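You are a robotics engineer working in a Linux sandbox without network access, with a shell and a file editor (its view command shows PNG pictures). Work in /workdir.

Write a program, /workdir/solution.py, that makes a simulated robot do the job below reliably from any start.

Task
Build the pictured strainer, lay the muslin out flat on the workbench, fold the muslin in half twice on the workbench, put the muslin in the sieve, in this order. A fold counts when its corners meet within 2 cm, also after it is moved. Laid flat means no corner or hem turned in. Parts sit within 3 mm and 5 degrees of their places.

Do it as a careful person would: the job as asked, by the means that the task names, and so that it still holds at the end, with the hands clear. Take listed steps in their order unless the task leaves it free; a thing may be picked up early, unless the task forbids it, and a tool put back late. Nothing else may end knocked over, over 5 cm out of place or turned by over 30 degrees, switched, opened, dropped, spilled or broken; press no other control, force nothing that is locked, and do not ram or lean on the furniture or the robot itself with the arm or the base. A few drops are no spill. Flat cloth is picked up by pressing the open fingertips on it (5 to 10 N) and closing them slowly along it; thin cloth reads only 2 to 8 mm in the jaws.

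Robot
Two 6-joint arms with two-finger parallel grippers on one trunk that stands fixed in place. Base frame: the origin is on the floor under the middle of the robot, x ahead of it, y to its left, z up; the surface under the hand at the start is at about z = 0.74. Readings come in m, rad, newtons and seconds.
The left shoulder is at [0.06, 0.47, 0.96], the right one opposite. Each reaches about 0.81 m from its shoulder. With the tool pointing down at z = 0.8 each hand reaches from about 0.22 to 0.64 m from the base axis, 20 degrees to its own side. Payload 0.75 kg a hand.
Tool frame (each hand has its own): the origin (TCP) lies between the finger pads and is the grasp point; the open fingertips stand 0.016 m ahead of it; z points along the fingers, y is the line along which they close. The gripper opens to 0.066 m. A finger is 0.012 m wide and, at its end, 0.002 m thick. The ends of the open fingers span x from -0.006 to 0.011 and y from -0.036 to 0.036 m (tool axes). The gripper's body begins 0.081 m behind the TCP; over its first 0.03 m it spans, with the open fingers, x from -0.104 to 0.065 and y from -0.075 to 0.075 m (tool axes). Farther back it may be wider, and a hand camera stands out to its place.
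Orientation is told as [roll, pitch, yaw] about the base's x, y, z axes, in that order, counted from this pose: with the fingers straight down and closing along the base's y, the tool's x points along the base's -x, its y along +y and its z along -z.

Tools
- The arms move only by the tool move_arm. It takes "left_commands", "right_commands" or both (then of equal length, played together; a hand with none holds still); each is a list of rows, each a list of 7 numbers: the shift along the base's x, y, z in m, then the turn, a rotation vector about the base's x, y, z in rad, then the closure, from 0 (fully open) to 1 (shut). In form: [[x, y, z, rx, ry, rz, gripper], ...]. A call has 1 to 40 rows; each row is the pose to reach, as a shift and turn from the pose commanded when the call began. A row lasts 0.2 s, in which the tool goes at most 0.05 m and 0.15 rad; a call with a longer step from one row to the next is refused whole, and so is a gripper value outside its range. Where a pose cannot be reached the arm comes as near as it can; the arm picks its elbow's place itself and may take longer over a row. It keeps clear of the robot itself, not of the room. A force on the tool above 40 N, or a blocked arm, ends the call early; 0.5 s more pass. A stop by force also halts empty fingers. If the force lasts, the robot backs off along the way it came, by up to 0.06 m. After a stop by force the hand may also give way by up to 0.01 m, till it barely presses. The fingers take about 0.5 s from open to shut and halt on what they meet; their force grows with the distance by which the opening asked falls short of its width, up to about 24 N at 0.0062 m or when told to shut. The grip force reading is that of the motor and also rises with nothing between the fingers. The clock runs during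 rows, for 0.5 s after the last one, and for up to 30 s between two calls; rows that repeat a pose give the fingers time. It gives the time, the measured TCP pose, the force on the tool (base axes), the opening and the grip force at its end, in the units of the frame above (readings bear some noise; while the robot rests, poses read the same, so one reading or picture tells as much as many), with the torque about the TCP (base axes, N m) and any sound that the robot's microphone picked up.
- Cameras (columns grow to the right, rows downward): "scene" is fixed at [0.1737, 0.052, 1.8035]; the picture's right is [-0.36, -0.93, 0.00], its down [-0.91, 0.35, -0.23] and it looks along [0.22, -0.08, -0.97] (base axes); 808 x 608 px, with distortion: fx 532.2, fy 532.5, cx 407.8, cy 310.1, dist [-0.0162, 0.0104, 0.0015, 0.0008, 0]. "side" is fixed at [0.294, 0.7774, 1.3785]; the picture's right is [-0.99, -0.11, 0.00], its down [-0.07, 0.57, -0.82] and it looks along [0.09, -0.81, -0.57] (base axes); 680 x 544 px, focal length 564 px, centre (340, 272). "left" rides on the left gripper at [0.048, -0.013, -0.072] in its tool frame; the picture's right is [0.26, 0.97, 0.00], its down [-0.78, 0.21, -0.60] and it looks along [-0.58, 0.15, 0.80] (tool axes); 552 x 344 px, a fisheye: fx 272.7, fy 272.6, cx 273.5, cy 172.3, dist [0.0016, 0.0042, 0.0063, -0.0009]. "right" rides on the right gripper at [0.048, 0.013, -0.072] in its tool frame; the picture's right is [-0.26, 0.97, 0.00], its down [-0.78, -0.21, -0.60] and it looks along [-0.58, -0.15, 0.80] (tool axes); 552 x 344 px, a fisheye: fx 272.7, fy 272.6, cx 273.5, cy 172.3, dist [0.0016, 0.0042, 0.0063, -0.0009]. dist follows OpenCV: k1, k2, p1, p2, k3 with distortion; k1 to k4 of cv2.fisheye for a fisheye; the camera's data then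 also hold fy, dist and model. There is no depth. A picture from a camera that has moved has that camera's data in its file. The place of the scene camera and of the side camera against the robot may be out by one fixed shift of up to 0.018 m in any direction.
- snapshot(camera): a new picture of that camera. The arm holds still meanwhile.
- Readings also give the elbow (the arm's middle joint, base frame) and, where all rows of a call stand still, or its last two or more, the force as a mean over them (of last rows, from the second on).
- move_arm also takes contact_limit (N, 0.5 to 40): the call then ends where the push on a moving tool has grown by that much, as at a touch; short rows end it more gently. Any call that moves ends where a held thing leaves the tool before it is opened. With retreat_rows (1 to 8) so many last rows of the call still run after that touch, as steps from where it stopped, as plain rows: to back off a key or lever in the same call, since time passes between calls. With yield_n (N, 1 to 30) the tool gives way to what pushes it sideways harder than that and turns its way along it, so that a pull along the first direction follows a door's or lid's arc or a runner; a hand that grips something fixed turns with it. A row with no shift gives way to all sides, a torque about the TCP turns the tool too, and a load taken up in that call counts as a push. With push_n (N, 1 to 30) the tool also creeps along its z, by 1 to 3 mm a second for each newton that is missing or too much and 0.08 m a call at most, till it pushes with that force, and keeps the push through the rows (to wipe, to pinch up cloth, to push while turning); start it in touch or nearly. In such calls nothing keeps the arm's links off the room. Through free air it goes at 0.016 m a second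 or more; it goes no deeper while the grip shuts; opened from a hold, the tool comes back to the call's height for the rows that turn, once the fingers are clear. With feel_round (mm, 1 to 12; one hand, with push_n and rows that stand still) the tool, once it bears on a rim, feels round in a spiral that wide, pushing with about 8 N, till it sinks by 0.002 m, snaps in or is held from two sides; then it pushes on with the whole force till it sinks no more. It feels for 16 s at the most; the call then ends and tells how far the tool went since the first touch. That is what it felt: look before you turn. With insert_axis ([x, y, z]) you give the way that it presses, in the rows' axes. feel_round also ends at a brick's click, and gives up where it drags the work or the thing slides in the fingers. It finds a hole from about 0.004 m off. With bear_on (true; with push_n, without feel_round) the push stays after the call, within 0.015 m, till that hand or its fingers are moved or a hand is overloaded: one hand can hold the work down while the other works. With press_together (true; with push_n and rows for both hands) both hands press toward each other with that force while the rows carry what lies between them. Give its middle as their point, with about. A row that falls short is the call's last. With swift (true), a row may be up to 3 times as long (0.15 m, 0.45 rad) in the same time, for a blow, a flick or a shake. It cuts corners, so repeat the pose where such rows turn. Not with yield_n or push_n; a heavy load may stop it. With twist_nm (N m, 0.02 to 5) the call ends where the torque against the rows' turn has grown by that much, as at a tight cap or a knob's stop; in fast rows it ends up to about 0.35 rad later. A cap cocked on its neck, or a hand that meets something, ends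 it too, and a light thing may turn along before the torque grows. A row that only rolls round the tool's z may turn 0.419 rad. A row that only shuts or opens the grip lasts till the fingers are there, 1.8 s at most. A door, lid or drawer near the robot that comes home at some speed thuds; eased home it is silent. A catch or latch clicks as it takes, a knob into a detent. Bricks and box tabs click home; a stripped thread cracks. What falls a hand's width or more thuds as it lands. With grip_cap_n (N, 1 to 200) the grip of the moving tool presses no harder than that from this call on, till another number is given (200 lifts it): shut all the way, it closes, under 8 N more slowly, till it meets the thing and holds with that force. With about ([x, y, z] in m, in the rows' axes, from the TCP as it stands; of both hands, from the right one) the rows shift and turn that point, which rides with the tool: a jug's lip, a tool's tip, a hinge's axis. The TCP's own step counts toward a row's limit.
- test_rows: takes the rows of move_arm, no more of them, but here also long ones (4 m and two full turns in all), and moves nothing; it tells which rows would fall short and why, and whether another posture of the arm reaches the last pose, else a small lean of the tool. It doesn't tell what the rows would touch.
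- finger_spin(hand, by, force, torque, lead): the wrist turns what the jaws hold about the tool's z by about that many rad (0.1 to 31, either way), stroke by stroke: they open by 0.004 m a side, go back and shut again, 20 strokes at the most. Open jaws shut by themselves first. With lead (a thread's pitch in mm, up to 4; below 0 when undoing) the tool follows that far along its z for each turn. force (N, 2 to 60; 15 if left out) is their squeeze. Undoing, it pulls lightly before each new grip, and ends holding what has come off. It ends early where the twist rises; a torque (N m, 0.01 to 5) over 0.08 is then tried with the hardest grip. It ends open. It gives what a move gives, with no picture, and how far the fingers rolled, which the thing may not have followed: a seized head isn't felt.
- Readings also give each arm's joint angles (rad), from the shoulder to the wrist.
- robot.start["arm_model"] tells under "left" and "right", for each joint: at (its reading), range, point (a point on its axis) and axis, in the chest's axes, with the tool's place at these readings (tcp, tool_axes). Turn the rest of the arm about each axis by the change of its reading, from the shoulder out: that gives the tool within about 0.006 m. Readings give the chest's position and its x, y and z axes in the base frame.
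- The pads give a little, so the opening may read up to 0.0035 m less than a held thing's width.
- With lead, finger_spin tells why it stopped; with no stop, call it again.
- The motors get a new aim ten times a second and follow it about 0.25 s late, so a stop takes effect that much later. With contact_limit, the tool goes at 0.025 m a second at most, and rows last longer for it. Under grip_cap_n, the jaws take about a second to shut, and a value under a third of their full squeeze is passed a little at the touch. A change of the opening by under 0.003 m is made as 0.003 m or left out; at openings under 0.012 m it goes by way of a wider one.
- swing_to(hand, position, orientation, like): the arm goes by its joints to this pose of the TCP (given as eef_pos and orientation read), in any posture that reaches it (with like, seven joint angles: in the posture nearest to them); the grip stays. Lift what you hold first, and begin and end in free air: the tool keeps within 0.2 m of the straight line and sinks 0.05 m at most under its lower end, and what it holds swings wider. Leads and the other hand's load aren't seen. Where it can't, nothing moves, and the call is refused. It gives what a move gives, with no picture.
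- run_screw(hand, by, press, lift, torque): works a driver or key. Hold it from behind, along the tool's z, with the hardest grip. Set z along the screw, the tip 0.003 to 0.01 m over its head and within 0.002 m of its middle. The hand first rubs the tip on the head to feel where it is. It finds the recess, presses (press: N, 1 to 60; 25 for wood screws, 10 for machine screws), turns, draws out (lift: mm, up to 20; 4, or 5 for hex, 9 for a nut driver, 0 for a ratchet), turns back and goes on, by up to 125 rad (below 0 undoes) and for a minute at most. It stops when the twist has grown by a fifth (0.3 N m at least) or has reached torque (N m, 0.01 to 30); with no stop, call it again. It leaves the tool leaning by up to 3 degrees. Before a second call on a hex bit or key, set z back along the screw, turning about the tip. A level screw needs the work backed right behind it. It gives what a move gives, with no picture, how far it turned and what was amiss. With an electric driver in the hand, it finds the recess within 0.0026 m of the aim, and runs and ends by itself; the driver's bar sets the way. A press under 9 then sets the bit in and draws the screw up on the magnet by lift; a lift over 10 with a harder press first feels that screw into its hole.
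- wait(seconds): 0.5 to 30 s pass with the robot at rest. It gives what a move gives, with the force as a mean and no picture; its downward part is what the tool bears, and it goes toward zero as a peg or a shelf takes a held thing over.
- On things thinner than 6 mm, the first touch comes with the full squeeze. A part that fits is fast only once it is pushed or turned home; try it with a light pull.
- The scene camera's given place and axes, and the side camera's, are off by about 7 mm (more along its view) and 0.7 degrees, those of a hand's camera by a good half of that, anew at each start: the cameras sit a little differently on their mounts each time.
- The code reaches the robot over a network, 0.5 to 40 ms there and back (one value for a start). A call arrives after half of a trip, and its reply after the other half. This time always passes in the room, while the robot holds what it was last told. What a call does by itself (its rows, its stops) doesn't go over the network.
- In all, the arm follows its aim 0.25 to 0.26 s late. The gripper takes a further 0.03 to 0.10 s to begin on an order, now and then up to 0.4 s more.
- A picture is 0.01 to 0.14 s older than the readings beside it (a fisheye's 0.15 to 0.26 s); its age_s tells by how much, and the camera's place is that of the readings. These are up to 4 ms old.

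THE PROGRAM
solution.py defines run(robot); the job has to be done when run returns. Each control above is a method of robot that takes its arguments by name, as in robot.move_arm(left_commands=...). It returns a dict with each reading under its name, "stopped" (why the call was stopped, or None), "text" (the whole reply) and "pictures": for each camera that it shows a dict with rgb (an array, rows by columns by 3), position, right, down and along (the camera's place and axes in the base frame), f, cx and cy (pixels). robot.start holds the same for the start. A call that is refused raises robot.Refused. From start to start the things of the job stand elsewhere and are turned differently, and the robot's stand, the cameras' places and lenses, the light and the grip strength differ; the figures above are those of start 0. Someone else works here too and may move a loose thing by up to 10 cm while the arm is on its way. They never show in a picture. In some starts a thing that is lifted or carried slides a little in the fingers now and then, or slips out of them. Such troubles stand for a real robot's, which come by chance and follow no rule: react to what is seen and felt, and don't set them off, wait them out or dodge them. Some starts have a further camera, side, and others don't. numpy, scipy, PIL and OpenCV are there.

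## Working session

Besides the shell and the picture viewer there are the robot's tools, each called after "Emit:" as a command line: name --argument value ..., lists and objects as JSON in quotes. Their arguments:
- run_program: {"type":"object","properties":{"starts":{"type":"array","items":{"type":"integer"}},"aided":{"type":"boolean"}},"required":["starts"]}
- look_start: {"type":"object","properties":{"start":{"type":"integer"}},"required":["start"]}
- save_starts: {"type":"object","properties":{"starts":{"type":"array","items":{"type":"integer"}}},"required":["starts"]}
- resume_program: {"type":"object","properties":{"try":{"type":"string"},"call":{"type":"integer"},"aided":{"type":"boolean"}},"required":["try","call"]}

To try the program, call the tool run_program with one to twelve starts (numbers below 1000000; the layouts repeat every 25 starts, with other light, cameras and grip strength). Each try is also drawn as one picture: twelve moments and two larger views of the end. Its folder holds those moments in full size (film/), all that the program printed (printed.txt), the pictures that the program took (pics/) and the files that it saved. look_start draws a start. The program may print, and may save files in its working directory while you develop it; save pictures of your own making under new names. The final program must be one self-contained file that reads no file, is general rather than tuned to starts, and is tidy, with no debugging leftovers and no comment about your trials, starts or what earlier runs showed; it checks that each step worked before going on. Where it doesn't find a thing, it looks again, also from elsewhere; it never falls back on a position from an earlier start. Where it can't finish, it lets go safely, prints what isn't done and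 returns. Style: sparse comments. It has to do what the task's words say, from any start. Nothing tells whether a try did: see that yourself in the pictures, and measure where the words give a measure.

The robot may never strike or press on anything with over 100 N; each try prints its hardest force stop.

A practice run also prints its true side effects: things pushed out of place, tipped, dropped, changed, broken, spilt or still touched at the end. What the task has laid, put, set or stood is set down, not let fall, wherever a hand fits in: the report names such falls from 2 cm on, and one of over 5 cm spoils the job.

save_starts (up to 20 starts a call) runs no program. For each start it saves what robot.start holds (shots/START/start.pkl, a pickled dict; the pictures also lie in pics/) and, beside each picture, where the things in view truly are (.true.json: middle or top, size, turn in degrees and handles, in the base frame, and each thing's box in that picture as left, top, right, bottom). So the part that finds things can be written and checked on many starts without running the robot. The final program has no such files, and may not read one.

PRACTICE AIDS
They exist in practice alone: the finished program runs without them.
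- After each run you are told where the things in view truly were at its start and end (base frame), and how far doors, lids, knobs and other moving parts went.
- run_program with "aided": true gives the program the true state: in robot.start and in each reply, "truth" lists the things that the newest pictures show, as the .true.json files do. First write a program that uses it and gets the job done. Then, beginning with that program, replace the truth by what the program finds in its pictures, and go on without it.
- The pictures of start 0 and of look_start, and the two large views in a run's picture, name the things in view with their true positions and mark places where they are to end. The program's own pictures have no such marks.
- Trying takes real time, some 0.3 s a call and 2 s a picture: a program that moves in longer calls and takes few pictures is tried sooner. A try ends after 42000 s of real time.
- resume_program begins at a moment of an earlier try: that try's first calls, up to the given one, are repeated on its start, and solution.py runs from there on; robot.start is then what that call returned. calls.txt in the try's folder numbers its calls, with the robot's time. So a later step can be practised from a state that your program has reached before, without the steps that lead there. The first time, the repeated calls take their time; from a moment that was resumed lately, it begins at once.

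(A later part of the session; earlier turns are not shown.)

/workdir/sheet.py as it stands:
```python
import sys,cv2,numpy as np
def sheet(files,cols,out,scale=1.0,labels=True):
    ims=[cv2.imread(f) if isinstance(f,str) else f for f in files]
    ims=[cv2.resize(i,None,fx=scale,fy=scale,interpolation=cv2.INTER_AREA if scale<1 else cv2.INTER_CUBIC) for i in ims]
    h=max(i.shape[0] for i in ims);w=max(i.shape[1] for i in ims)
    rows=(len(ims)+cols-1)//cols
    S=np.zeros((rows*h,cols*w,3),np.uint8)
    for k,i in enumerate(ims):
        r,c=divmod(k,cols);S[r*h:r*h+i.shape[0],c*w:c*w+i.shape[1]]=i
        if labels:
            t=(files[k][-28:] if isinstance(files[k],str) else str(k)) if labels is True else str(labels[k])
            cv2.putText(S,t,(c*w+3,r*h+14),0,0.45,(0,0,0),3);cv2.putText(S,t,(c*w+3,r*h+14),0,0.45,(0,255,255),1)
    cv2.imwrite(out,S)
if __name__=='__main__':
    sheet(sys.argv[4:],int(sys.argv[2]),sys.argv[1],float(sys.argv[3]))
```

```bash
cd /workdir; cat src/cloth.py; cat src/dev.py; cat src/exp18.py
```

```text
SIDE = 0.272


def cross(a, b):
    return a[..., 0] * b[..., 1] - a[..., 1] * b[..., 0]


def turned(v, a):
    return v @ spin(2, a)[:2, :2].T


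def creamy(view):
    """How much each pixel looks like the muslin rather than the bench, the wood or the robot."""
    a, b, light = tints(view).transpose(2, 0, 1)
    return ramp(a, 0.04, 0.18) * ramp(a - 0.5 * b, 0.44, 0.36) * ramp(light - 3 * b, -1.1, -0.7)


def green(view):
    return ramp(tints(view)[..., 0], 0.13, 0.07)


def largest(mask):
    labels, n = ndimage.label(cv2.morphologyEx(mask.astype(np.uint8), cv2.MORPH_OPEN, np.ones((3, 3), np.uint8)))
    return ndimage.binary_fill_holes(labels == 1 + np.argmax(np.bincount(labels.ravel())[1:])) if n else None


class Corner:
    """A point of a silhouette, the direction into the cloth, the outline's turn there, and the slant at which to pinch it."""

    def __init__(self, p, inward, turn=np.pi / 2, slant=0.0):
        self.p, self.inward, self.turn, self.slant = p, inward, turn, slant

    def slanted(self, slant):
        return Corner(self.p, self.inward, self.turn, slant)


class Patch:
    """The muslin's silhouette, as an anticlockwise line of points a millimetre apart; free marks those beside bare bench."""

    def __init__(self, plan, mask, bare):
        self.plan, self.mask, self.bare, self.area = plan, np.float32(mask), np.float32(bare * ~mask), mask.sum() * plan.step ** 2
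        self.middle = plan.world(np.argwhere(mask).mean(0)[::-1])
        rim = max(cv2.findContours(mask.astype(np.uint8), cv2.RETR_EXTERNAL, cv2.CHAIN_APPROX_NONE)[0], key=len)[:, 0]
        rim = ndimage.gaussian_filter1d(plan.world(rim), 1.5, axis=0, mode='wrap')
        rim = rim if cross(rim, np.roll(rim, -1, 0)).sum() > 0 else rim[::-1]
        rim = np.vstack([rim, rim[:1]])
        run = np.r_[0, np.cumsum(norm(np.diff(rim, axis=0)))]
        self.rim = np.stack([np.interp(np.arange(0, run[-1], 0.001), run, rim[:, k]) for k in (0, 1)], -1)
        self.along = unit(np.roll(self.rim, -4, 0) - np.roll(self.rim, 4, 0))
        outside = self.rim + 0.005 * self.along[:, ::-1] * [1, -1]
        self.free = sample(self.bare, plan.cell(outside)[None], cv2.BORDER_CONSTANT)[0] > 0.5

    def corners(self, n=15, least=0.5):
        back, ahead = np.roll(self.rim, n, 0) - self.rim, np.roll(self.rim, -n, 0) - self.rim
        turn = np.arctan2(cross(-back, ahead), np.sum(-back * ahead, -1))
        peaks = np.flatnonzero((turn == ndimage.maximum_filter1d(turn, 2 * n - 5, mode='wrap')) & (turn > least))
        return [Corner(self.rim[i], unit(unit(back[i]) + unit(ahead[i])), turn[i]) for i in peaks]

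    def edge(self, a, b, reach, trim=0.15):
        """The points of the outline that run along the middle of a line."""
        way = unit(b - a)
        share = (self.rim - a) @ way / norm(b - a)
        return self.rim[self.free & (np.abs(share - 0.5) < 0.5 - trim) & (np.abs(cross(way, self.rim - a)) < reach) & (self.along @ way > 0.8)]

    def quad(self, first):
        """Where the four sides would meet if they ran on straight, anticlockwise from the corner that lies furthest one way."""
        box = cv2.boxPoints(cv2.minAreaRect(np.float32(self.rim * 1000))).astype(float) / 1000
        box = box if cross(box[1] - box[0], box[2] - box[1]) > 0 else box[::-1]
        box, lines = np.roll(box, -np.argmax(box @ first), 0), []
        for a, b in zip(box, np.roll(box, -1, 0)):
            points = self.edge(a, b, 0.05)
            fit = cv2.fitLine(np.float32((points if len(points) > 30 else np.array([a, b])) * 1000), cv2.DIST_L1, 0, 0.01, 0.01).ravel()
            lines.append((fit[2:].astype(float) / 1000, fit[:2].astype(float)))
        return np.array([p + d * cross(q - p, e) / cross(d, e) for (p, d), (q, e) in zip(lines, lines[-1:] + lines[:-1])])

    def square(self, first):
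        """The square that the cloth would fill if it lay flat, anticlockwise from the corner that lies furthest one way."""
        rim, out = self.rim[::3], self.along[::3, ::-1] * [1, -1]

        def place(axis):
            s = rim @ axis
            ends = s.min() + SIDE / 2, s.max() - SIDE / 2
            middles = np.arange(min(ends) - 0.02, max(ends) + 0.02, 0.002)
            beyond = np.abs(s - middles[:, None]) - SIDE / 2
            score = np.sum((np.abs(out @ axis) > 0.97) * np.exp(-(beyond / 0.004) ** 2) - (beyond > 0.007), 1)
            return score.max(), middles[np.argmax(score)] * axis

        angles = np.radians(np.arange(180))
        scores, middles = zip(*map(place, toward(angles).T))
        k = np.argmax(np.add(scores[:90], scores[90:]))
        middle, axes = middles[k] + middles[k + 90], SIDE / 2 * toward(angles[[k, k + 90]]).T

        def shape(x):
            return np.array([[1 + x[3], x[5] + x[2]], [x[5] - x[2], 1 + x[4]]]) @ axes

        def beyond(x):
            return (np.abs((rim - middle - x[:2]) @ inv(shape(x))).max(1) - 1) * SIDE / 2

        x, _ = solve(beyond, np.zeros(6), [0.01, 0.01, 0.05, 0.01, 0.01, 0.006], np.full(len(rim), 8e3), 0.005)
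        box = middle + x[:2] + np.array([[1, 1], [-1, 1], [-1, -1], [1, -1]]) @ shape(x)
        return np.roll(box, -np.argmax(box @ first), 0)

    def align(self, box, reach, turn=1e-4, sides=(0, 1, 2, 3)):
        """A box moved so that some of its sides lie on the outline."""
        rows, misses, middle = [np.zeros(3)], [0.0], box.mean(0)
        for k in sides:
            points, normal = self.edge(box[k], box[k - 3], reach, 0.07), turned(unit(box[k - 3] - box[k]), np.pi / 2)
            rows += [[*normal, cross(p - middle, normal)] for p in points]
            misses += list((points - box[k]) @ normal)
        x, rows = np.zeros(3), np.array(rows)
        for scale in (reach, 0.005):
            x, _ = solve(lambda x: rows @ x - misses, x, [reach / 2, reach / 2, turn], np.full(len(rows), 2e4), scale)
        return middle + x[:2] + turned(box - middle, x[2])

    def flaws(self, box, reach=SIDE / 2):
        """For each corner of a box, the side of a square as large as what the cloth lacks or has too much near it."""
        cells = np.stack(np.meshgrid(*[np.arange(-0.02, reach, 0.001)] * 2), -1)
        depth, out = cells.min(-1), []
        for k, p in enumerate(box):
            sides = box[[k - 1, k - 3]] - p
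            filled, bare = (sample(layer, self.plan.cell(p + cells @ unit(sides))) for layer in (self.mask, self.bare))
            wrong = bare * (depth > 0.003 + 0.02 * cells.max(-1)) + filled * (depth < -0.005)
            out.append(0.001 * np.sqrt(np.sum(wrong * np.all(cells < norm(sides) / 2, -1))))
        return np.array(out)

    def tip(self, p, inward):
        """The outermost point of the outline along a line through p."""
        return Corner(self.rim[np.argmin((self.rim - p) @ inward + 0.7 * np.abs(cross(inward, self.rim - p)))], inward)

    def tips(self, quad):
        return [self.tip(p, unit(unit(quad[k - 1] - p) + unit(quad[k - 3] - p))) for k, p in enumerate(quad)]

    def confirm(self, corner):
        """A corner from another picture, as this one has it if it shows it well."""
        seen = self.tip(corner.p, corner.inward)
        around = np.argmin(norm(self.rim - seen.p)) + np.arange(-5, 6)
        close = norm(seen.p - corner.p) < (0.012 if corner.turn == np.pi / 2 else 0.006)
        return seen if close and self.free[around % len(self.free)].mean() > 0.7 else corner


import pickle, os
np.set_printoptions(linewidth=200, suppress=True, precision=4)
LOG=[]
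KNOWN={}
def print(*a):
    with open('log.txt','a') as f: f.write(' '.join(str(x) for x in a)+'\n')
def note_truth(T):
    legs=[t for t in T if t['name']=='bamboo leg']
    if legs: KNOWN['legs']=legs
    KNOWN.update({t['name']:t for t in T[::-1]})
_look=Rig.look
def look(self,arm=None,tag=''):
    name=arm.name if arm else 'scene'
    r=self.robot.snapshot(camera=name);T=r.get('truth') or []
    if not KNOWN: note_truth(self.robot.start.get('truth') or [])
    note_truth(T)
    view=View(r['pictures'][name])
    if arm: view.pose=arm.pose@arm.mount
    elif self.scene_pose is not None: view.pose=self.scene_pose
    import sys
    tag=tag or sys._getframe(1).f_code.co_name
    LOG.append(1);view.number=len(LOG);view.truth=T
    state={a.name:dict(pose=a.pose,q=a.q,errors=a.errors,mount=a.mount,width=a.width) for a in self.arms}
    pickle.dump((name,tag,dict(r['pictures'][name],pose=view.pose,state=state,calls=CALLS[0]),T),open('snap%03d.pkl'%len(LOG),'wb'))
    return view
Rig.look=look
def side(rig,tag=''):
    try: r=rig.robot.snapshot(camera='side')
    except rig.robot.Refused: return
    LOG.append(1);pickle.dump(('side',tag,r['pictures']['side'],r.get('truth') or []),open('snap%03d.pkl'%len(LOG),'wb'))
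CALLS=[0]
_take=Rig.take
def take(self,reply):
    self.clock=reply['clock']
    import re,sys
    where=[]
    fr=sys._getframe(1)
    while fr: where.append(fr.f_code.co_name);fr=fr.f_back
    where='<'.join(w for w in where if w not in('send','play','move','go','travel','run','<module>'))[:28]
    if reply['stopped']: print('   STOP',round(reply['clock'],1),where,reply['stopped'][8:52])
    for m in re.findall(r'(\w+) hand out of reach[^(]*\(([^)]*)',reply['text']): print('   SHORT',round(reply['clock'],1),where,m[0],m[1][:30])
    return _take(self,reply)
Rig.take=take
def save_state(job,name='state.pkl'):
    pickle.dump(dict(arms={a.name:(a.errors,a.mount,a.nominal) for a in job.rig.arms},scene=job.rig.scene_pose,stand=job.stand,board=job.board,known=KNOWN),open(name,'wb'))
def load_state(job,name):
    d=pickle.load(open(name,'rb'))
    for a in job.rig.arms: a.errors,a.mount,a.nominal=d['arms'][a.name]
    job.rig.scene_pose,job.stand,job.board=d['scene'],d['stand'],d['board'];KNOWN.update(d['known'])
def true_stand():
    s=KNOWN['drip stand'];return level([*s['centre'][:2],np.radians(s['yaw']+90)],BOARD)
def dev_leg(b,view,corner):
    if 'legs' not in KNOWN: return ''
    S=true_stand();want=np.array([corner[0]*.0875,corner[1]*.0875,SOCKET_FLOOR+LEG/2])
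    d,t=min(((apply(inv(S),t['centre'])-want,t['tilt']) for t in KNOWN['legs']),key=lambda x:norm(x[0]))
    return 'TRUE',(d*1000).round(1),t
def dev_sieve(b,view):
    t=[t for t in view.truth if t['name']=='sieve' and 'centre' in t]
    if not t: return ''
    t=t[0];S=true_stand()
    return 'TRUE',(apply(inv(S),t['centre'])*1000).round(1),t['tilt'],wrap(t['yaw']-KNOWN['drip stand']['yaw'],90),t['foot_top_z']

def start_no():
    import re
    return int(re.search(r'start(\d+)',os.getcwd())[1])
def quick(job):
    name=f'/workdir/states/{start_no()}.pkl'
    if os.path.exists(name): load_state(job,name);job.park()
    else: job.calibrate();save_state(job)
def mus():
    m=KNOWN['muslin'];return np.array(m['own_corners']),m.get('lies_open')
def true_corners(f):
    G=f.job.stand@inv(true_stand());c=apply(G,mus()[0]);c[:,2]=mus()[0][:,2];return c
def try_build(job):
    job.calibrate();save_state(job)
    b=Builder(job)
    try: b.legs();b.sieve()
    except Failure as e:
        print('FAIL',e);job.rig.jaws({a:0.06 for a in job.rig.arms});job.park()
    save_state(job,'built.pkl')
    print('end',job.rig.clock)
def mm(x): return np.round(np.asarray(x)*1000).astype(int)

import itertools
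DEV=dict(tries=12,aside=0.05)
def ordered(f,box):
    c=true_corners(f);ways=[np.roll(c[::d],k,0) for d in (1,-1) for k in range(4)]
    return min(ways,key=lambda x:np.sum(np.minimum(norm(x[:,:2]-box),.15)))
def dev_pinch(f,grasps):
    for arm in grasps: f.rig.look(arm,'pinched')
    c=true_corners(f)
    print('  pinch',*[f'{a.name[0]}{a.width*1000:.1f} t{np.sort(mm(norm(c-a.tip)))[0]} s{np.degrees(f.grips[a].skew):.0f}' for a,(T,e) in grasps.items()],'#',len(LOG))
def dev_hang(f):
    f.rig.look(None,'hang');side(f.rig,'hang');c=true_corners(f)
    print('  hang',mm(np.sort(c[:,2])-BENCH))
def dev_state(f,patch,box,flaws):
    if patch.area<.5*SIDE**2: return print('state',round(f.rig.clock),mus()[1],'#',len(LOG))
    c=ordered(f,box);d=norm(c[:,:2]-box-.004*unit(box.mean(0)-box))
    print('state',round(f.rig.clock),mus()[1],*[f'{mm(x)}/{mm(y)}z{mm(p[2]-BENCH)}' for x,y,p in zip(flaws,d,c)],'at',mm(f.local(box[0])-f.local(f.home)),'#',len(LOG))
def dev_half(f,hem,flaws):
    side(f.rig,'half');c=true_corners(f);low=c[np.argsort(c[:,2])[:2]];low=low[np.argsort(-low[:,1])];o=f.local(f.home)
    print('  half',mm(flaws),'seen',mm(f.local(hem[:2])-o).ravel(),'off',mm(f.local(low[:,:2])-f.local(hem[:2])).ravel(),'#',len(LOG))
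    DEV['low']=[int(np.argmin(norm(c-p))) for p in low]
def dev_tips(f,tag):
    f.rig.look(None,tag);c=true_corners(f);a,b=DEV.get('low',(0,1));d=(b-a)%4;c=c[[a,(a-d)%4,(b+d)%4,b]];loc=f.local(c[:,:2])
    if tag.endswith('1'): print(tag.upper(),round(f.rig.clock),'L',mm(loc[1]-loc[0]),'R',mm(loc[2]-loc[3]),'z',mm(c[:,2]-BENCH),'#',len(LOG))
    else: print(tag.upper(),round(f.rig.clock),mm(loc[0]-f.local(f.home if tag!='end' else f.job.stand[:2,3])),*mm(loc[1:]-loc[0]),'z',mm(c[:,2]-BENCH),'gap',mm(norm(loc[:,None]-loc).max()),mm(norm(c[:,None]-c).max()),'#',len(LOG))
def trace_build(*a):
    with open('build.txt','a') as f: f.write(' '.join(str(x) for x in a)+'\n')
DEV_ASIDE=[0,0,0,0]

def run(robot):
    job=Job(robot);rig=job.rig
    job.calibrate();save_state(job)
    b=Builder(job)
    try: b.legs();b.sieve()
    except Failure as e:
        print('FAIL',e);return
    save_state(job,'built.pkl');print('built',round(rig.clock))
    cloth(job)
def cloth(job):
    f=Folder(job);rig=job.rig
    DEV['aside']=(0.05,0.035)[start_no()%2]
    print('home',mm(f.local(f.home)),'aside',DEV['aside'])
    try:
        f.make_room();f.withdraw()
        for k in range(2):
            try:
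                f.first_fold(*f.flatten());f.withdraw();dev_tips(f,'fold1')
                f.second_fold(f.see('strip',0.005));f.withdraw();dev_tips(f,'fold2')
                f.carry(f.see("packet",0.008));f.withdraw();dev_tips(f,'end');trace_build('  end', dev_sieve(None, rig.look()), [dev_leg(None, None, c)[1:] for c in CORNERS])
                return
            except Slip:
                print('SLIP');f.put_down();DEV['tries']=5
    except Exception as e:
        import traceback;print('FAIL',repr(e),f.hands.why,[(x.name,x.lineno) for x in traceback.extract_tb(e.__traceback__)])
```

```bash
cd /workdir; cat show.py
```

```text
import sys,pickle,glob,cv2,numpy as np
exec(open('/workdir/src/base.py').read())
from sheet import sheet
def load(f):
    return pickle.load(open(f,'rb'))
def muslin(T):
    m=[t for t in T if t['name']=='muslin']
    return m[0] if m else None
def crop(f,size=320,half=0.26,mark=True):
    cam,tag,pic,T=load(f);v=View(pic);v.pose=pic.get("pose",v.pose);m=muslin(T)
    img=v.rgb[...,::-1].copy()
    if cam in('left','right'):
        s=size/img.shape[0];out=cv2.resize(img,None,fx=s,fy=s)[:, int(116*s):int(116*s)+size].copy()
        P=(v.project(np.array(m['own_corners']))*s-[int(116*s),0]) if m else []
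    elif m and m['top_z']<0.86:
        c=np.array(m['centre'][:2]);pl=Plan(c-half,c+half,2*half/size);out=pl.draw(v,0.745,img);P=pl.cell(np.array(m['own_corners']))
    elif m:
        c=np.array(m['centre']);u=v.project(c);r=half*v.f[0]/norm(c-v.eye);s=size/(2*r)
        M=np.array([[s,0,size/2-s*u[0]],[0,s,size/2-s*u[1]]]);out=cv2.warpAffine(img,M,(size,size),flags=cv2.INTER_CUBIC);P=v.project(np.array(m['own_corners']))*s+M[:,2]
    else: out=cv2.resize(img,(size,size));P=[]
    if mark:
        for k,p in enumerate(P): cv2.circle(out,tuple(int(x) for x in np.clip(p,-999,2000)),3,[(0,0,255),(0,160,0),(255,0,0),(255,0,255)][k],1)
    return out,f"{f.split('/')[-2][4:]} {f[-7:-4]} {cam} {tag}"
if __name__=='__main__':
    cols=int(sys.argv[1]);size=int(sys.argv[2]);tags=sys.argv[3].split(',');ims=[];lab=[]
    for d in sys.argv[4:]:
        for f in sorted(glob.glob(d+'/snap*.pkl')):
            cam,tag,_,_=load(f)
            if tags==['all'] or any(t in cam+':'+tag for t in tags):
                a,b=crop(f,size);ims.append(a);lab.append(b)
    sheet(ims,cols,'/workdir/v/a.png',1.0,lab)
```

```bash
cd /workdir; cat src/reach.py; cat src/job.py
```

```text
# The hand as boxes in the tool's frame: fingers, knuckles, rail, both camera mounts and wrist.
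HAND_BOXES = np.array([[[-0.011, -0.024, -0.025], [0.011, 0.024, -0.005]], [[-0.022, -0.05, -0.081], [0.022, 0.05, -0.03]],
                       [[-0.037, -0.075, -0.115], [0.037, 0.075, -0.081]], [[0.0, -0.028, -0.1], [0.066, 0.028, -0.06]],
                       [[-0.108, -0.03, -0.14], [0.0, 0.03, -0.078]], [[-0.04, -0.045, -0.24], [0.04, 0.045, -0.115]]])
HAND_CORNERS = np.array([[box[i, 0], box[j, 1], box[k, 2]] for box in HAND_BOXES for i in (0, 1) for j in (0, 1) for k in (0, 1)])


def tilted(yaw, tilt):
    """Orientations with the fingers turned by yaw about the vertical and then swung out by the level vector tilt."""
    yaw, tilt = np.atleast_1d(yaw), np.atleast_2d(tilt)
    return rot(at(tilt[:, ::-1] * [1, -1], 0.0)) @ rot(yaw[:, None] * UP) @ DOWN


def yaw_and_tilt(T):
    tilt = unit(T[:2, 2]) * np.arccos(np.clip(-T[2, 2], -1, 1))
    return heading(DOWN @ tilted(0.0, tilt)[0].T @ -T[:3, 0]), tilt


def tip_of(T):
    return apply(T, [0, 0, TIP])


def rocked(T, e, angle):
    """T turned about its fingertips so that the finger on the side of e goes down."""
    R = rot(angle * np.cross(UP, e)) @ T[:3, :3]
    return frame(R, tip_of(T) - TIP * R[:, 2])


def span_at(height):
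    """How far out from the shoulder the wrist gets at a height above it."""
    steep = HIGH[1] + KINK - 0.02
    drop = UPPER * np.cos(steep) - height
    hanging = UPPER * np.sin(steep) + np.sqrt(np.maximum(FORE ** 2 - drop ** 2, 0))
    return np.where(drop > 0.04, hanging, np.sqrt(np.maximum(0.596 ** 2 - height ** 2, 0)))


def gap_to(T, points):
    local = apply(inv(T), points[norm(points - T[:3, 3]) < 0.3])[:, None]
    beyond = np.maximum(HAND_BOXES[:, 0] - local, local - HAND_BOXES[:, 1])
    return (norm(np.maximum(beyond, 0)) + np.minimum(beyond.max(-1), 0)).min(initial=1.0)


def clearance(T, points):
    """How far a hand stays from the bench, from the robot's own stand and from some points."""
    x, _, z = apply(T, HAND_CORNERS[8:]).T
    return min(gap_to(T, points), z.min() - BENCH + 0.004, np.maximum(x - 0.172, z - 0.89).min())


def forearms_gap(arms, poses):
    lines = [np.linspace(*arm.chain(arm.ik(T))[0][1:], 9) for arm, T in zip(arms, poses)]
    return min(gap_to(poses[0], lines[1]) - 0.04, gap_to(poses[1], lines[0]) - 0.04, norm(lines[0][:, None] - lines[1]).min() - 0.08)


def hand_gaps(first, second):
    """For all pairs of two hands' poses, the widest gap that a plane between them leaves."""
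    line = second[0, :3, 3] - first[0, :3, 3]
    if norm(line[:2]) > 0.4:
        return np.ones((len(first), len(second)))
    turn, rise = (a.ravel() for a in np.meshgrid(heading(line) + np.arange(-0.9, 1, 0.3), np.arange(-0.9, 1, 0.225)))
    normals = at((toward(turn) * np.cos(rise)).T, np.sin(rise))
    a, b = (np.float32((HAND_CORNERS @ T[:, :3, :3].transpose(0, 2, 1) + T[:, None, :3, 3]) @ normals.T) for T in (first, second))
    return (b.min(1)[None] - a.max(1)[:, None]).max(-1)


class Wish:
    """A place for the fingertips with the yaw and tilt that would suit best.

    With level the closing line stays level; work gives the poses that the hand will take there, which must be free too."""

    def __init__(self, tip, yaw, tilt, level=False, last=None, turns=(-1.2, 1.2), flip=False, work=lambda T: [T]):
        self.tip, self.yaw, self.tilt = tip, yaw, np.asarray(tilt, float)
        self.level, self.last, self.turns, self.flip, self.work = level, last, turns, flip, work


class Hands:
    """Leads the fingertips along paths, turning and leaning the hands as reach and obstacles demand."""

    def __init__(self, rig, obstacles):
        self.rig, self.obstacles = rig, obstacles

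    def options(self, arm, wish):
        """Poses for a wish with their costs and shortfalls, the cheapest first."""
        bearing, tilt = arm.bearing(wish.tip), wish.tilt
        yaw = np.clip(wish.yaw, bearing - 2.75, bearing + 2.75)
        step = 0.1 if wish.level else 0.2
        yaws = yaw + step * np.arange(round(wish.turns[0] / step), round(wish.turns[1] / step) + 1)
        yaws = np.r_[yaws, [bearing] * int(yaws[0] < bearing < yaws[-1]), *[yaws + a for a in (-np.pi, np.pi) if wish.flip]]
        yaws = yaws[np.abs(yaws - bearing) < 2.8]
        if wish.level:
            yaws, leans = (g.ravel() for g in np.meshgrid(yaws, np.arange(-0.95, 0.96, 0.05)))
            tilts = toward(yaws).T * leans[:, None]
        else:
            tilts = [lean * toward(bearing + np.arange(-1.2, 1.21, 0.2)).T for lean in np.arange(0.1, 1.7, 0.1)]
            tilts += [tilt + r * toward(np.arange(8) * np.pi / 4).T for r in (0.1, 0.25)]
            tilts = np.vstack([tilt, [0, 0], *tilts] + ([wish.last[1]] if wish.last else []))
            yaws, tilts = np.repeat(yaws, len(tilts)), np.tile(tilts, (len(yaws), 1))
        R = tilted(yaws, tilts)
        pads = wish.tip - TIP * R[:, :, 2] + 0.005 * np.abs(R[:, 2, :1]) * UP
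        wrist = pads - R @ (PAD + [0, 0, HAND]) - arm.shoulder
        short = np.maximum(norm(wrist[:, :2]) - np.minimum(span_at(wrist[:, 2] - 0.035 * wish.level), span_at(wrist[:, 2]) - 0.012 * wish.level), 0)
        pads -= short[:, None] * at(unit(wrist[:, :2]), 0.0)
        cost = np.abs(wrap(yaws - yaw, np.pi)) + 0.6 * (np.abs(yaws - yaw) > np.pi / 2) + norm(tilts - tilt) + 100 * short + arm.awkward(R, pads)
        if wish.last:
            cost += 0.5 * np.abs(yaws - wish.last[0]) + 0.7 * norm(tilts - wish.last[1])
        best = np.argsort(cost)[:400]
        poses = np.tile(np.eye(4), (len(best), 1, 1))
        poses[:, :3, :3], poses[:, :3, 3] = R[best], pads[best]
        return cost[best], poses, short[best]

    def stances(self, wishes, strict=False):
        """Poses for one or both hands that keep clear of things and of each other."""
        arms = self.rig.arms
        costs, poses, shorts = zip(*(self.options(arm, wishes[arm]) if arm in wishes else (np.zeros(1), arm.pose[None], np.zeros(1)) for arm in arms))
        gaps = hand_gaps(*poses)
        total, rooms = costs[0][:, None] + costs[1] + 200 * np.maximum(0.014 - gaps, 0), {}
        while True:
            pair = np.unravel_index(np.argmin(total), total.shape)
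            chosen = [poses[0][pair[0]], poses[1][pair[1]]]
            if not np.isfinite(total[pair]):
                raise Failure('a place is out of reach')
            fresh = [k for k, arm in enumerate(arms) if arm in wishes and (arm, pair[k]) not in rooms]
            for k in fresh:
                work = wishes[arms[k]].work(chosen[k])
                room = rooms[arms[k], pair[k]] = min(min(clearance(T, self.obstacles), float(arms[k].reaches(T))) for T in work)
                cost = 40 * max(0.012 - room, 0) + 300 * max(0.004 - room, 0) + 2 * (room <= 0) if arms[k].reaches(chosen[k]) else np.inf
                (total.T if k else total)[pair[k]] += cost
            if not fresh:
                if pair in rooms or len(rooms) > 900:
                    break
                rooms[pair] = forearms_gap(arms, chosen)
                total[pair] += 200 * max(0.012 - rooms[pair], 0)
        self.cost = total[pair]
        self.why = gaps[pair], [(shorts[k][pair[k]], rooms.get((arm, pair[k]))) for k, arm in enumerate(arms)]
        if strict and (gaps[pair] < 0.007 or any(shorts[k][pair[k]] > 0.003 or rooms.get((arm, pair[k]), 1) < 0.001 for k, arm in enumerate(arms))):
            raise Failure('a place is out of reach')
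        return {arm: T for arm, T in zip(arms, chosen) if arm in wishes}

    def route(self, routes):
        """Each route lists places for the fingertips and ends in a pose; gives poses in which the hands turn evenly on the way."""
        places = {arm: np.array([arm.tip, *way, tip_of(T)]) for arm, (way, T) in routes.items()}
        marks = np.r_[0, np.cumsum(np.max([norm(np.diff(p, axis=0)) for p in places.values()], 0) + 1e-6)]
        times = np.concatenate([[0]] + [np.linspace(a, b, int(np.ceil((b - a) / 0.04)) + 1)[1:] for a, b in zip(marks, marks[1:])])
        steps = [{arm: arm.pose for arm in routes}] + [{arm: T for arm, (_, T) in routes.items()}] * (len(times) - 1)

        def attitude(arm, T):
            yaw, tilt = yaw_and_tilt(T)
            return np.r_[arm.bearing(T[:3, 3]) + wrap(yaw - arm.bearing(T[:3, 3])), tilt]

        def swept(A, B):
            return [between(A, B, t) for t in (0, 0.35, 0.7)]

        def wish(arm, i, neighbour, careful):
            first, final, last = (attitude(arm, steps[k][arm]) for k in (0, -1, neighbour))
            now = first + np.clip(1.4 * times[i] / marks[-1] - 0.15, 0, 1) * (final - first)
            now += 0.6 * careful * (last - now)
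            return Wish(np.array([np.interp(times[i], marks, c) for c in places[arm].T]), now[0], now[1:], last=(last[0], last[1:]),
                        work=lambda T: swept(T, steps[neighbour][arm]) if careful else [T])

        inner = range(1, len(times) - 1)
        for i in inner:
            steps[i] = self.stances({arm: wish(arm, i, i - 1, False) for arm in routes})
        for side in (1, -1):
            for i in inner[::-side]:
                tight = {arm: min(clearance(T, self.obstacles) for T in swept(steps[i][arm], steps[i + side][arm])) < 0.002 for arm in routes}
                if any(tight.values()):
                    steps[i] = self.stances({arm: wish(arm, i, i + side, tight[arm]) for arm in routes})
        return {arm: [step[arm] for step in steps[1:]] for arm in routes}

    def travel(self, routes, step=0.04, **options):
        return self.rig.move(self.route(routes), step, **options)


class Job:
    def __init__(self, robot):
        self.rig = Rig(robot)
        self.left, self.right = self.rig.arms
        self.stand = self.board = None

    def rest(self, arm):
        return frame(rotz(arm.side * 0.2) @ DOWN, [0.22, arm.side * 0.55, 1.1])

    def park(self, *arms):
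        arms = [arm for arm in arms or self.rig.arms if apart(arm.pose, self.rest(arm))[0] > 0.03 or not arm.synced]
        paths = {arm: [shifted(arm.pose, max(1.0 - arm.p[2], 0) * UP), self.rest(arm)] for arm in arms if arm.synced or arm.p[2] < 0.97}
        if paths:
            self.rig.move(paths, step=0.048)
        for arm in arms:
            if not arm.synced:
                self.rig.swing(arm, self.rest(arm))

    def calibrate(self):
        for _ in range(3):
            self.park()
            self.rig.scene_pose = None
            scene = self.rig.look()
            stand, seen = find_stand(scene)
            if seen < 0.45:
                continue
            survey = Survey(self.rig, scene, stand)
            for arm in self.rig.arms:
                good = survey.calibrate(arm)
                self.park(arm)
                if not good:
                    break
            else:
                self.stand, self.board = survey.part(0, survey.x), survey.part(1, survey.x)
                self.survey = survey
                return
        raise Failure('the drip stand was not found')

    def relocate(self):
        """Parks the hands and follows the stand and the board if they have been moved."""
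        self.park()
        view = self.rig.look()
        near = locate(view, STAND_EDGES, flat(self.stand), BOARD, 0.009, 0.06)
        stand, seen = near if near[1] > 0.55 else max(near, find_stand(view), key=lambda fit: fit[1])
        if seen > 0.4 and norm(apply(stand, STAND_EDGES.points) - apply(self.stand, STAND_EDGES.points)).max() > 0.003:
            self.stand = stand
        board, sure = locate(view, BOARD_EDGES, flat(self.board), BOARD, 0.009, 0.06)
        if sure < 0.5:
            board, sure = locate(view, BOARD_EDGES, flat(self.stand @ BOARD_FROM_STAND), BOARD, 0.03, 0.15)
        trace_build('relocate', seen, sure, (stand - self.stand)[:2, 3] * 1000, (board - self.board)[:2, 3] * 1000)
        if sure > 0.5 and apart(board, self.board)[0] > 0.003:
            self.board = board
```

```bash
cd /workdir; cat src/arm.py
```

```text
HAND = 0.2
UPPER, FORE, KINK = np.hypot(0.06, 0.3), 0.3, np.arctan2(0.06, 0.3)
LOW = np.array([-2.9, -1.7, 0.45, -2.9, -1.7, -2.9])
HIGH = np.array([2.9, 1.19, 2.95, 2.9, 2.1, 2.9])
STICTION = np.array([3.0, 18.0, 7.0, 1.0, 4.0, 3.5]) * 1e-3
STIFFNESS = np.array([60.0, 150.0, 330.0, 30.0, 60.0, 30.0])
PAD = np.array([0.0025, 0.0, 0.0])


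def spin(axis, a):
    c, s = np.cos(a), np.sin(a)
    return np.array([[c, 0, s], [0, 1, 0], [-s, 0, c]] if axis == 1 else [[c, -s, 0], [s, c, 0], [0, 0, 1]])


def between(A, B, t):
    return frame(rot(t * rotvec(B[:3, :3] @ A[:3, :3].T)) @ A[:3, :3], A[:3, 3] + t * (B[:3, 3] - A[:3, 3]))


def apart(A, B):
    return norm(B[:3, 3] - A[:3, 3]), norm(rotvec(B[:3, :3] @ A[:3, :3].T))


def shifted(T, d):
    return frame(T[:3, :3], T[:3, 3] + d)


class Arm:
    """One arm's kinematics and state. Poses are those of the pads' middle, with the joints' errors taken out."""

    def __init__(self, name, start):
        self.name, self.side = name, 1 if name == 'left' else -1
        self.shoulder = np.array(start['arm_model'][name]['point'][1]) + start['chest position']
        self.errors = np.zeros(6)
        self.read(start)
        self.aim, self.synced = self.told, False
        self.bias, self.stiction, self.drag = np.array([0, 0.005, 0.002, 0, 0.001, 0]), STICTION.copy(), np.zeros(6)
        self.grip = float(np.clip(1 - self.width / GAPE, 0, 1))
        self.mount = self.nominal = inv(self.pose) @ View(start['pictures'][name]).pose

    def read(self, reply):
        n, s = self.name, -self.side
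        self.told = told = frame(Rotation.from_euler('xyz', reply[n + '_orientation']).as_matrix() @ DOWN, reply[n + '_eef_pos'])
        joints = np.array(reply[n + '_joint angles'])[[0, 1, 3, 4, 5, 6]] * [s, 1, 1, s, 1, s]
        self.q = self.ik(shifted(told, told[:3, :3] @ PAD), joints)
        if np.abs(self.q - joints).max() > 0.02:
            self.q = joints
        self.force = np.array(reply[n + '_force'])
        self.width = reply[n + '_width']

    def chain(self, q):
        """Shoulder, elbow and wrist points, and the tool's pose."""
        R = spin(2, q[0]) @ spin(1, q[1])
        elbow = self.shoulder + R @ [0.06, 0.0, 0.3]
        R = R @ spin(1, q[2])
        wrist = elbow + FORE * R[:, 2]
        R = R @ spin(2, q[3]) @ spin(1, q[4]) @ spin(2, q[5])
        return np.array([self.shoulder, elbow, wrist]), frame(R, wrist + R @ (PAD + [0, 0, HAND]))

    def fk(self, q):
        return self.chain(q)[1]

    def ik(self, T, near=None):
        near = np.zeros(6) if near is None else near
        w = apply(T, -PAD - [0, 0, HAND]) - self.shoulder
        bend = np.arccos(np.clip((w @ w - UPPER ** 2 - FORE ** 2) / (2 * UPPER * FORE), -1, 1))
        lift = np.arctan2(np.hypot(w[0], w[1]), w[2]) - np.arctan2(FORE * np.sin(bend), UPPER + FORE * np.cos(bend))
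        M = (spin(2, heading(w)) @ spin(1, lift + bend)).T @ T[:3, :3]
        pitch, roll = np.arccos(np.clip(M[2, 2], -1, 1)), np.arctan2(M[1, 2], M[0, 2])
        if abs(wrap(roll - near[3])) > np.pi / 2:
            pitch, roll = -pitch, roll + np.pi
        roll = near[3] + wrap(roll - near[3])
        twist = heading(((spin(2, roll) @ spin(1, pitch)).T @ M)[:, 0])
        return np.array([heading(w), lift - KINK, bend + KINK, roll, pitch, near[5] + wrap(twist - near[5])])

    def reaches(self, T, margin=0.0):
        q = self.ik(T) - self.errors
        return bool(np.all(q > LOW + margin) and np.all(q < HIGH - margin) and (q[4] > 0.3 or abs(np.sin(q[3]) * np.sin(q[4])) < 0.04))

    def awkward(self, R, p):
        """A cost for each of many poses: infinite out of range, and growing as the wrist straightens out of the arm's plane."""
        w = p - R @ (PAD + [0, 0, HAND]) - self.shoulder
        bend = np.arccos(np.clip((norm(w) ** 2 - UPPER ** 2 - FORE ** 2) / (2 * UPPER * FORE), -1, 1))
        lift = np.arctan2(norm(w[:, :2]), w[:, 2]) - np.arctan2(FORE * np.sin(bend), UPPER + FORE * np.cos(bend))
        out = at(unit(w[:, :2]), 0.0)
        forearm = np.sin(lift + bend)[:, None] * out + np.cos(lift + bend)[:, None] * UP
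        across = np.cross(UP, out)
        aside, under, along = (np.sum(R[:, :, 2] * axis, -1) for axis in (across, np.cross(across, forearm), forearm))
        pitch, roll = np.arccos(np.clip(along, -1, 1)), np.abs(np.arctan2(aside, under))
        fine = (lift - KINK - self.errors[1] < HIGH[1]) & (pitch < HIGH[4] - 0.1) & (((pitch > 0.38) & (roll < 1.45)) | (np.abs(aside) < 0.012))
        return np.where(fine, np.maximum(0.6 - pitch, 0) + 0.3 * np.maximum(roll - 0.8, 0), np.inf)

    @property
    def pose(self):
        return self.fk(self.q + self.errors)

    @property
    def p(self):
        return self.pose[:3, 3]

    @property
    def tip(self):
        return apply(self.pose, [0, 0, TIP])

    def sag(self, q):
        """How far the command must lead the joints against gravity."""
        joints, T = self.chain(q)
        out = np.hypot(*(np.vstack([joints, T[:3, 3]]) - self.shoulder)[:, :2].T)
        hand = 0.65 * out[2] + 0.35 * out[3]
        return -np.array([0, 0.032 * out[1] + 0.013 * out[2] + 0.04 * hand, 0.006 * out[2] + 0.018 * hand - 0.024 * out[1], 0, 0, 0])

    def strain(self, q, force):
        """How far the command must lead the joints for the hand to push with a force."""
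        torque = np.array([(self.fk(q + d) - self.fk(q))[:3, 3] @ force for d in np.eye(6) * 1e-6]) / 1e-6
        return torque / STIFFNESS

    def guess_aim(self, stuck):
        """After a stop or a row that fell short, the commanded pose can only be guessed from the joints."""
        C = self.fk(self.q + self.sag(self.q) + self.bias + stuck * self.stiction * self.drag)
        self.aim, self.synced = shifted(C, -C[:3, :3] @ PAD), False

    def commands(self, poses, forces=None):
        """What to command so that the hand passes through these poses; also the joints' last goals and directions."""
        q, drag, out = self.q, np.zeros(6), []
        lead = self.ik(shifted(self.aim, self.aim[:3, :3] @ PAD), q) - q - self.sag(q) - self.bias
        lead = np.clip(lead, -self.stiction, self.stiction)
        for k, T in enumerate(poses):
            goal = self.ik(T, q + self.errors) - self.errors
            moving = np.abs(goal - q) > 0.001
            drag, q = np.where(moving, np.sign(goal - q), drag), np.where(moving, goal, q)
            c = q + self.sag(q) + self.bias + np.where(drag == 0, lead, self.stiction * drag)
            C = self.fk(c if forces is None else c + self.strain(q, forces[k]))
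            out.append(shifted(C, -C[:3, :3] @ PAD))
        return out, q, drag

    def learn(self, start, goal, drag, gain):
        """Updates the friction model from where the joints came to rest in free air."""
        miss = gain * np.clip(goal - self.q, -0.6 * STICTION - 0.002, 0.6 * STICTION + 0.002) * (drag != 0)
        turned = (drag * self.drag < 0) * np.where(np.abs(goal - start) < 0.06, 0.5, 0.3)
        self.stiction = np.clip(self.stiction + turned * drag * miss, 0.4 * STICTION, 1.7 * STICTION)
        self.bias = np.clip(self.bias + (1 - turned) * miss, -0.01 - STICTION, 0.01 + STICTION)

    def bearing(self, p):
        return heading(np.asarray(p)[:2] - self.shoulder[:2])

    def hold(self, tip, yaw=None, lean=0.0, most=1.3):
        """Pose with the fingertips at a point and the closing line level, leaning out no more than the reach needs."""
        yaw = self.bearing(tip) if yaw is None else yaw
        out = 1.0 if abs(wrap(yaw - self.bearing(tip))) <= np.pi / 2 else -1.0
        for a in np.arange(lean, max(most, lean) + 0.001, 0.03):
            R = spin(2, yaw) @ spin(1, -out * a) @ DOWN
            T = frame(R, tip - TIP * R[:, 2])
            if self.reaches(T):
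                break
        return T

    def body(self, q):
        """Balls that cover the arm and hand: middles and radii."""
        joints, T = self.chain(q)
        t = np.linspace(0, 1, 7)[:, None]
        hand = [[0, 0, 0], [0, 0, -0.05], [0, 0, -0.1], [0, 0, -0.15], [-0.08, 0, -0.1], [0.05, 0, -0.085],
                [0, 0.055, -0.1], [0, -0.055, -0.1]]
        balls = np.vstack([joints[0] + t * (joints[1] - joints[0]), joints[1] + t * (joints[2] - joints[1]), apply(T, hand)])
        return balls, np.array([0.06] * 7 + [0.045] * 7 + [0.02, 0.04, 0.055, 0.05, 0.04, 0.025, 0.03, 0.03])

    def hides(self, eye, points, q=None):
        """Which points the arm hides from an eye."""
        balls, radii = self.body(self.q + self.errors if q is None else q)
        ray = np.asarray(points) - eye
        t = np.clip((balls - eye) @ ray.T / np.sum(ray * ray, -1), 0, 1)
        return np.any(norm(eye + t[..., None] * ray - balls[:, None]) < radii[:, None], 0)


class Rig:
    """Moves the arms and takes pictures."""

    def __init__(self, robot):
        self.robot = robot
        self.left, self.right = self.arms = Arm('left', robot.start), Arm('right', robot.start)
        self.scene_pose, self.halted = None, False

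    def other(self, arm):
        return self.left if arm is self.right else self.right

    def take(self, reply):
        for arm in self.arms:
            arm.read(reply)
        return reply

    def play(self, plans, grips=None, forces=None, gain=0.8, **options):
        """Plays one pose a row for each arm in plans; grips and forces give its closures and pushes by row."""
        grips, forces = grips or {}, forces or {}
        aims = {arm: arm.commands(poses, forces.get(arm)) for arm, poses in plans.items()}
        starts = {arm: arm.q for arm in plans}
        reply = self.send({arm: list(zip(aims[arm][0], grips.get(arm, [arm.grip] * len(plans[arm])))) for arm in plans}, **options)
        for arm, (_, goal, drag) in aims.items():
            free = gain and arm not in forces and not self.halted
            if free and arm.synced:
                arm.learn(starts[arm], goal, drag, gain)
            arm.drag = np.where(drag == 0, arm.drag, drag)
            if free and not arm.synced and np.all(drag[:3] != 0):
                arm.guess_aim(1.0)
        return reply

    def send(self, rows, dogged=False, swift=False):
        """Commands rows of pose and closure. It goes on after a row that falls short, and when dogged after a stop too."""
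        done, count, mishaps = 0, len(next(iter(rows.values()))), 0
        while done < count:
            part, owners = {arm: [(arm.aim, arm.grip)] for arm in rows}, []
            for i in range(done, count):
                steps = [apart(part[arm][-1][0], rows[arm][i][0]) for arm in rows]
                n = int(np.ceil(max(max(d / 0.049, w / 0.147, 1e-3) for d, w in steps) / (3 if swift else 1)))
                if len(owners) + n > 40:
                    break
                for arm, way in part.items():
                    way += [(between(way[-1][0], rows[arm][i][0], j / n), rows[arm][i][1]) for j in range(1, n + 1)]
                owners += [i] * n
            commands = {arm.name + '_commands': [[*map(float, (T - arm.aim)[:3, 3]), *map(float, rotvec(T[:3, :3] @ arm.aim[:3, :3].T)),
                                                  float(grip)] for T, grip in way[1:]] for arm, way in part.items()}
            reply = self.take(self.robot.move_arm(**commands, **({'swift': True} if swift else {})))
            short = [arm for arm in rows if arm.name + ' hand out of reach' in reply['text']]
            self.halted = bool(reply['stopped'] or short)
            row = self.halted and re.search(r'row (\d+)', reply['stopped'] or reply['text'].split('out of reach')[1])
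            last = min(int(row[1]), len(owners)) if row else len(owners)
            for arm, way in part.items():
                arm.aim, arm.grip = way[last]
                if reply['stopped'] or arm in short:
                    arm.guess_aim(0.0 if reply['stopped'] else 0.5)
            done, mishaps = owners[last - 1] + 1, mishaps + self.halted
            if mishaps > 8 or (reply['stopped'] and not dogged):
                break
        return reply

    def swing(self, arm, T):
        """Goes to a pose by an absolute command, so that the commanded pose is known again."""
        aim = arm.commands([T])[0][0]
        q = arm.ik(T) * [-arm.side, 1, 1, -arm.side, 1, -arm.side]
        angles = Rotation.from_matrix(aim[:3, :3] @ DOWN).as_euler('xyz')
        self.take(self.robot.swing_to(hand=arm.name, position=aim[:3, 3].tolist(), orientation=angles.tolist(),
                                      like=np.insert(q, 2, 0.0).tolist()))
        arm.aim, arm.synced = aim, True

    def press(self, goals, newtons, rows=3):
        """Pushes straight down with hands that bear on something at about these poses."""
        forces = -UP * np.linspace(0, newtons, rows + 1)[1:, None]
        return self.play({arm: [T] * rows for arm, T in goals.items()}, forces={arm: forces for arm in goals})

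    def move(self, paths, step=0.04, grip=None, rest=0, **options):
        """Leads each arm in paths through its poses; the arms pass them together and ease into the last."""
        paths = {arm: [arm.pose, *poses] for arm, poses in paths.items()}
        count = len(next(iter(paths.values())))
        spans = [max(max(d / step, w / max(0.125, 3 * step - 0.02), 1e-6) for d, w in (apart(*p[i:i + 2]) for p in paths.values()))
                 for i in range(count - 1)]
        marks = np.r_[0, np.cumsum(spans)]
        ease = [e for e in (0.5, 0.12) if e < 0.7 * marks[-1] and e * step > 0.002]
        top = marks[-1] - (ease[0] if ease else 0)
        times = [*np.linspace(0, top, int(np.ceil(top)) + 1)[1:], *(marks[-1] - np.array([*ease[1:], 0] if ease else []))]
        times += [marks[-1]] * rest
        index = np.clip(np.searchsorted(marks, times) - 1, 0, count - 2)
        plans = {arm: [between(p[i], p[i + 1], (t - marks[i]) / spans[i]) for i, t in zip(index, times)]
                 for arm, p in paths.items()}
        return self.play(plans, None if grip is None else {arm: [grip] * len(times) for arm in plans}, **options)

    def go(self, arm, *poses, **options):
        return self.move({arm: poses}, **options)

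    def ease_down(self, arm, goal):
        """Comes down to a pose so that every joint arrives turning as it would on the further way down."""
        q = arm.ik(goal, arm.q)
        turn = arm.ik(shifted(goal, -0.012 * UP), q) - q
        turn += np.where(turn < -1e-4, -0.007, 0.007)
        return self.play({arm: [arm.fk(q - turn * t) for t in (1, 1, 1, 0.8, 0.6, 0.4, 0.25, 0.13, 0.05, 0)]}, gain=0.55)

    def settle(self, goals, within=0.001, tries=3):
        """Corrects what is left between the hands and their goals."""
        for _ in range(tries):
            off = {arm: [T] for arm, T in goals.items() if apart(arm.pose, T)[0] > within or apart(arm.pose, T)[1] > 12 * within}
            if not off:
                break
            self.move(off)

    def jaws(self, widths, rows=1, **options):
        """Opens or shuts hands to these widths, evenly over so many rows."""
        ramps = {arm: np.linspace(arm.grip, np.clip(1 - w / GAPE, 0, 1), rows + 1)[1:] for arm, w in widths.items()}
        return self.send({arm: [(arm.aim, g) for g in ramp] for arm, ramp in ramps.items()}, **options)

    def wait(self, seconds):
        return self.take(self.robot.wait(seconds=seconds))

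    def look(self, arm=None):
        """A picture from a hand's camera or the scene camera, with the camera's calibrated pose."""
        name = arm.name if arm else 'scene'
        view = View(self.robot.snapshot(camera=name)['pictures'][name])
        if arm:
            view.pose = arm.pose @ arm.mount
        elif self.scene_pose is not None:
            view.pose = self.scene_pose
        return view
```

```bash
cd /workdir; python3 show.py 6 260 scene:half,scene:raw1,scene:fold1,scene:fold2,scene:end runs/031_start2 runs/031_start5 runs/031_start7 runs/031_start20
```

```text
(no output)
```

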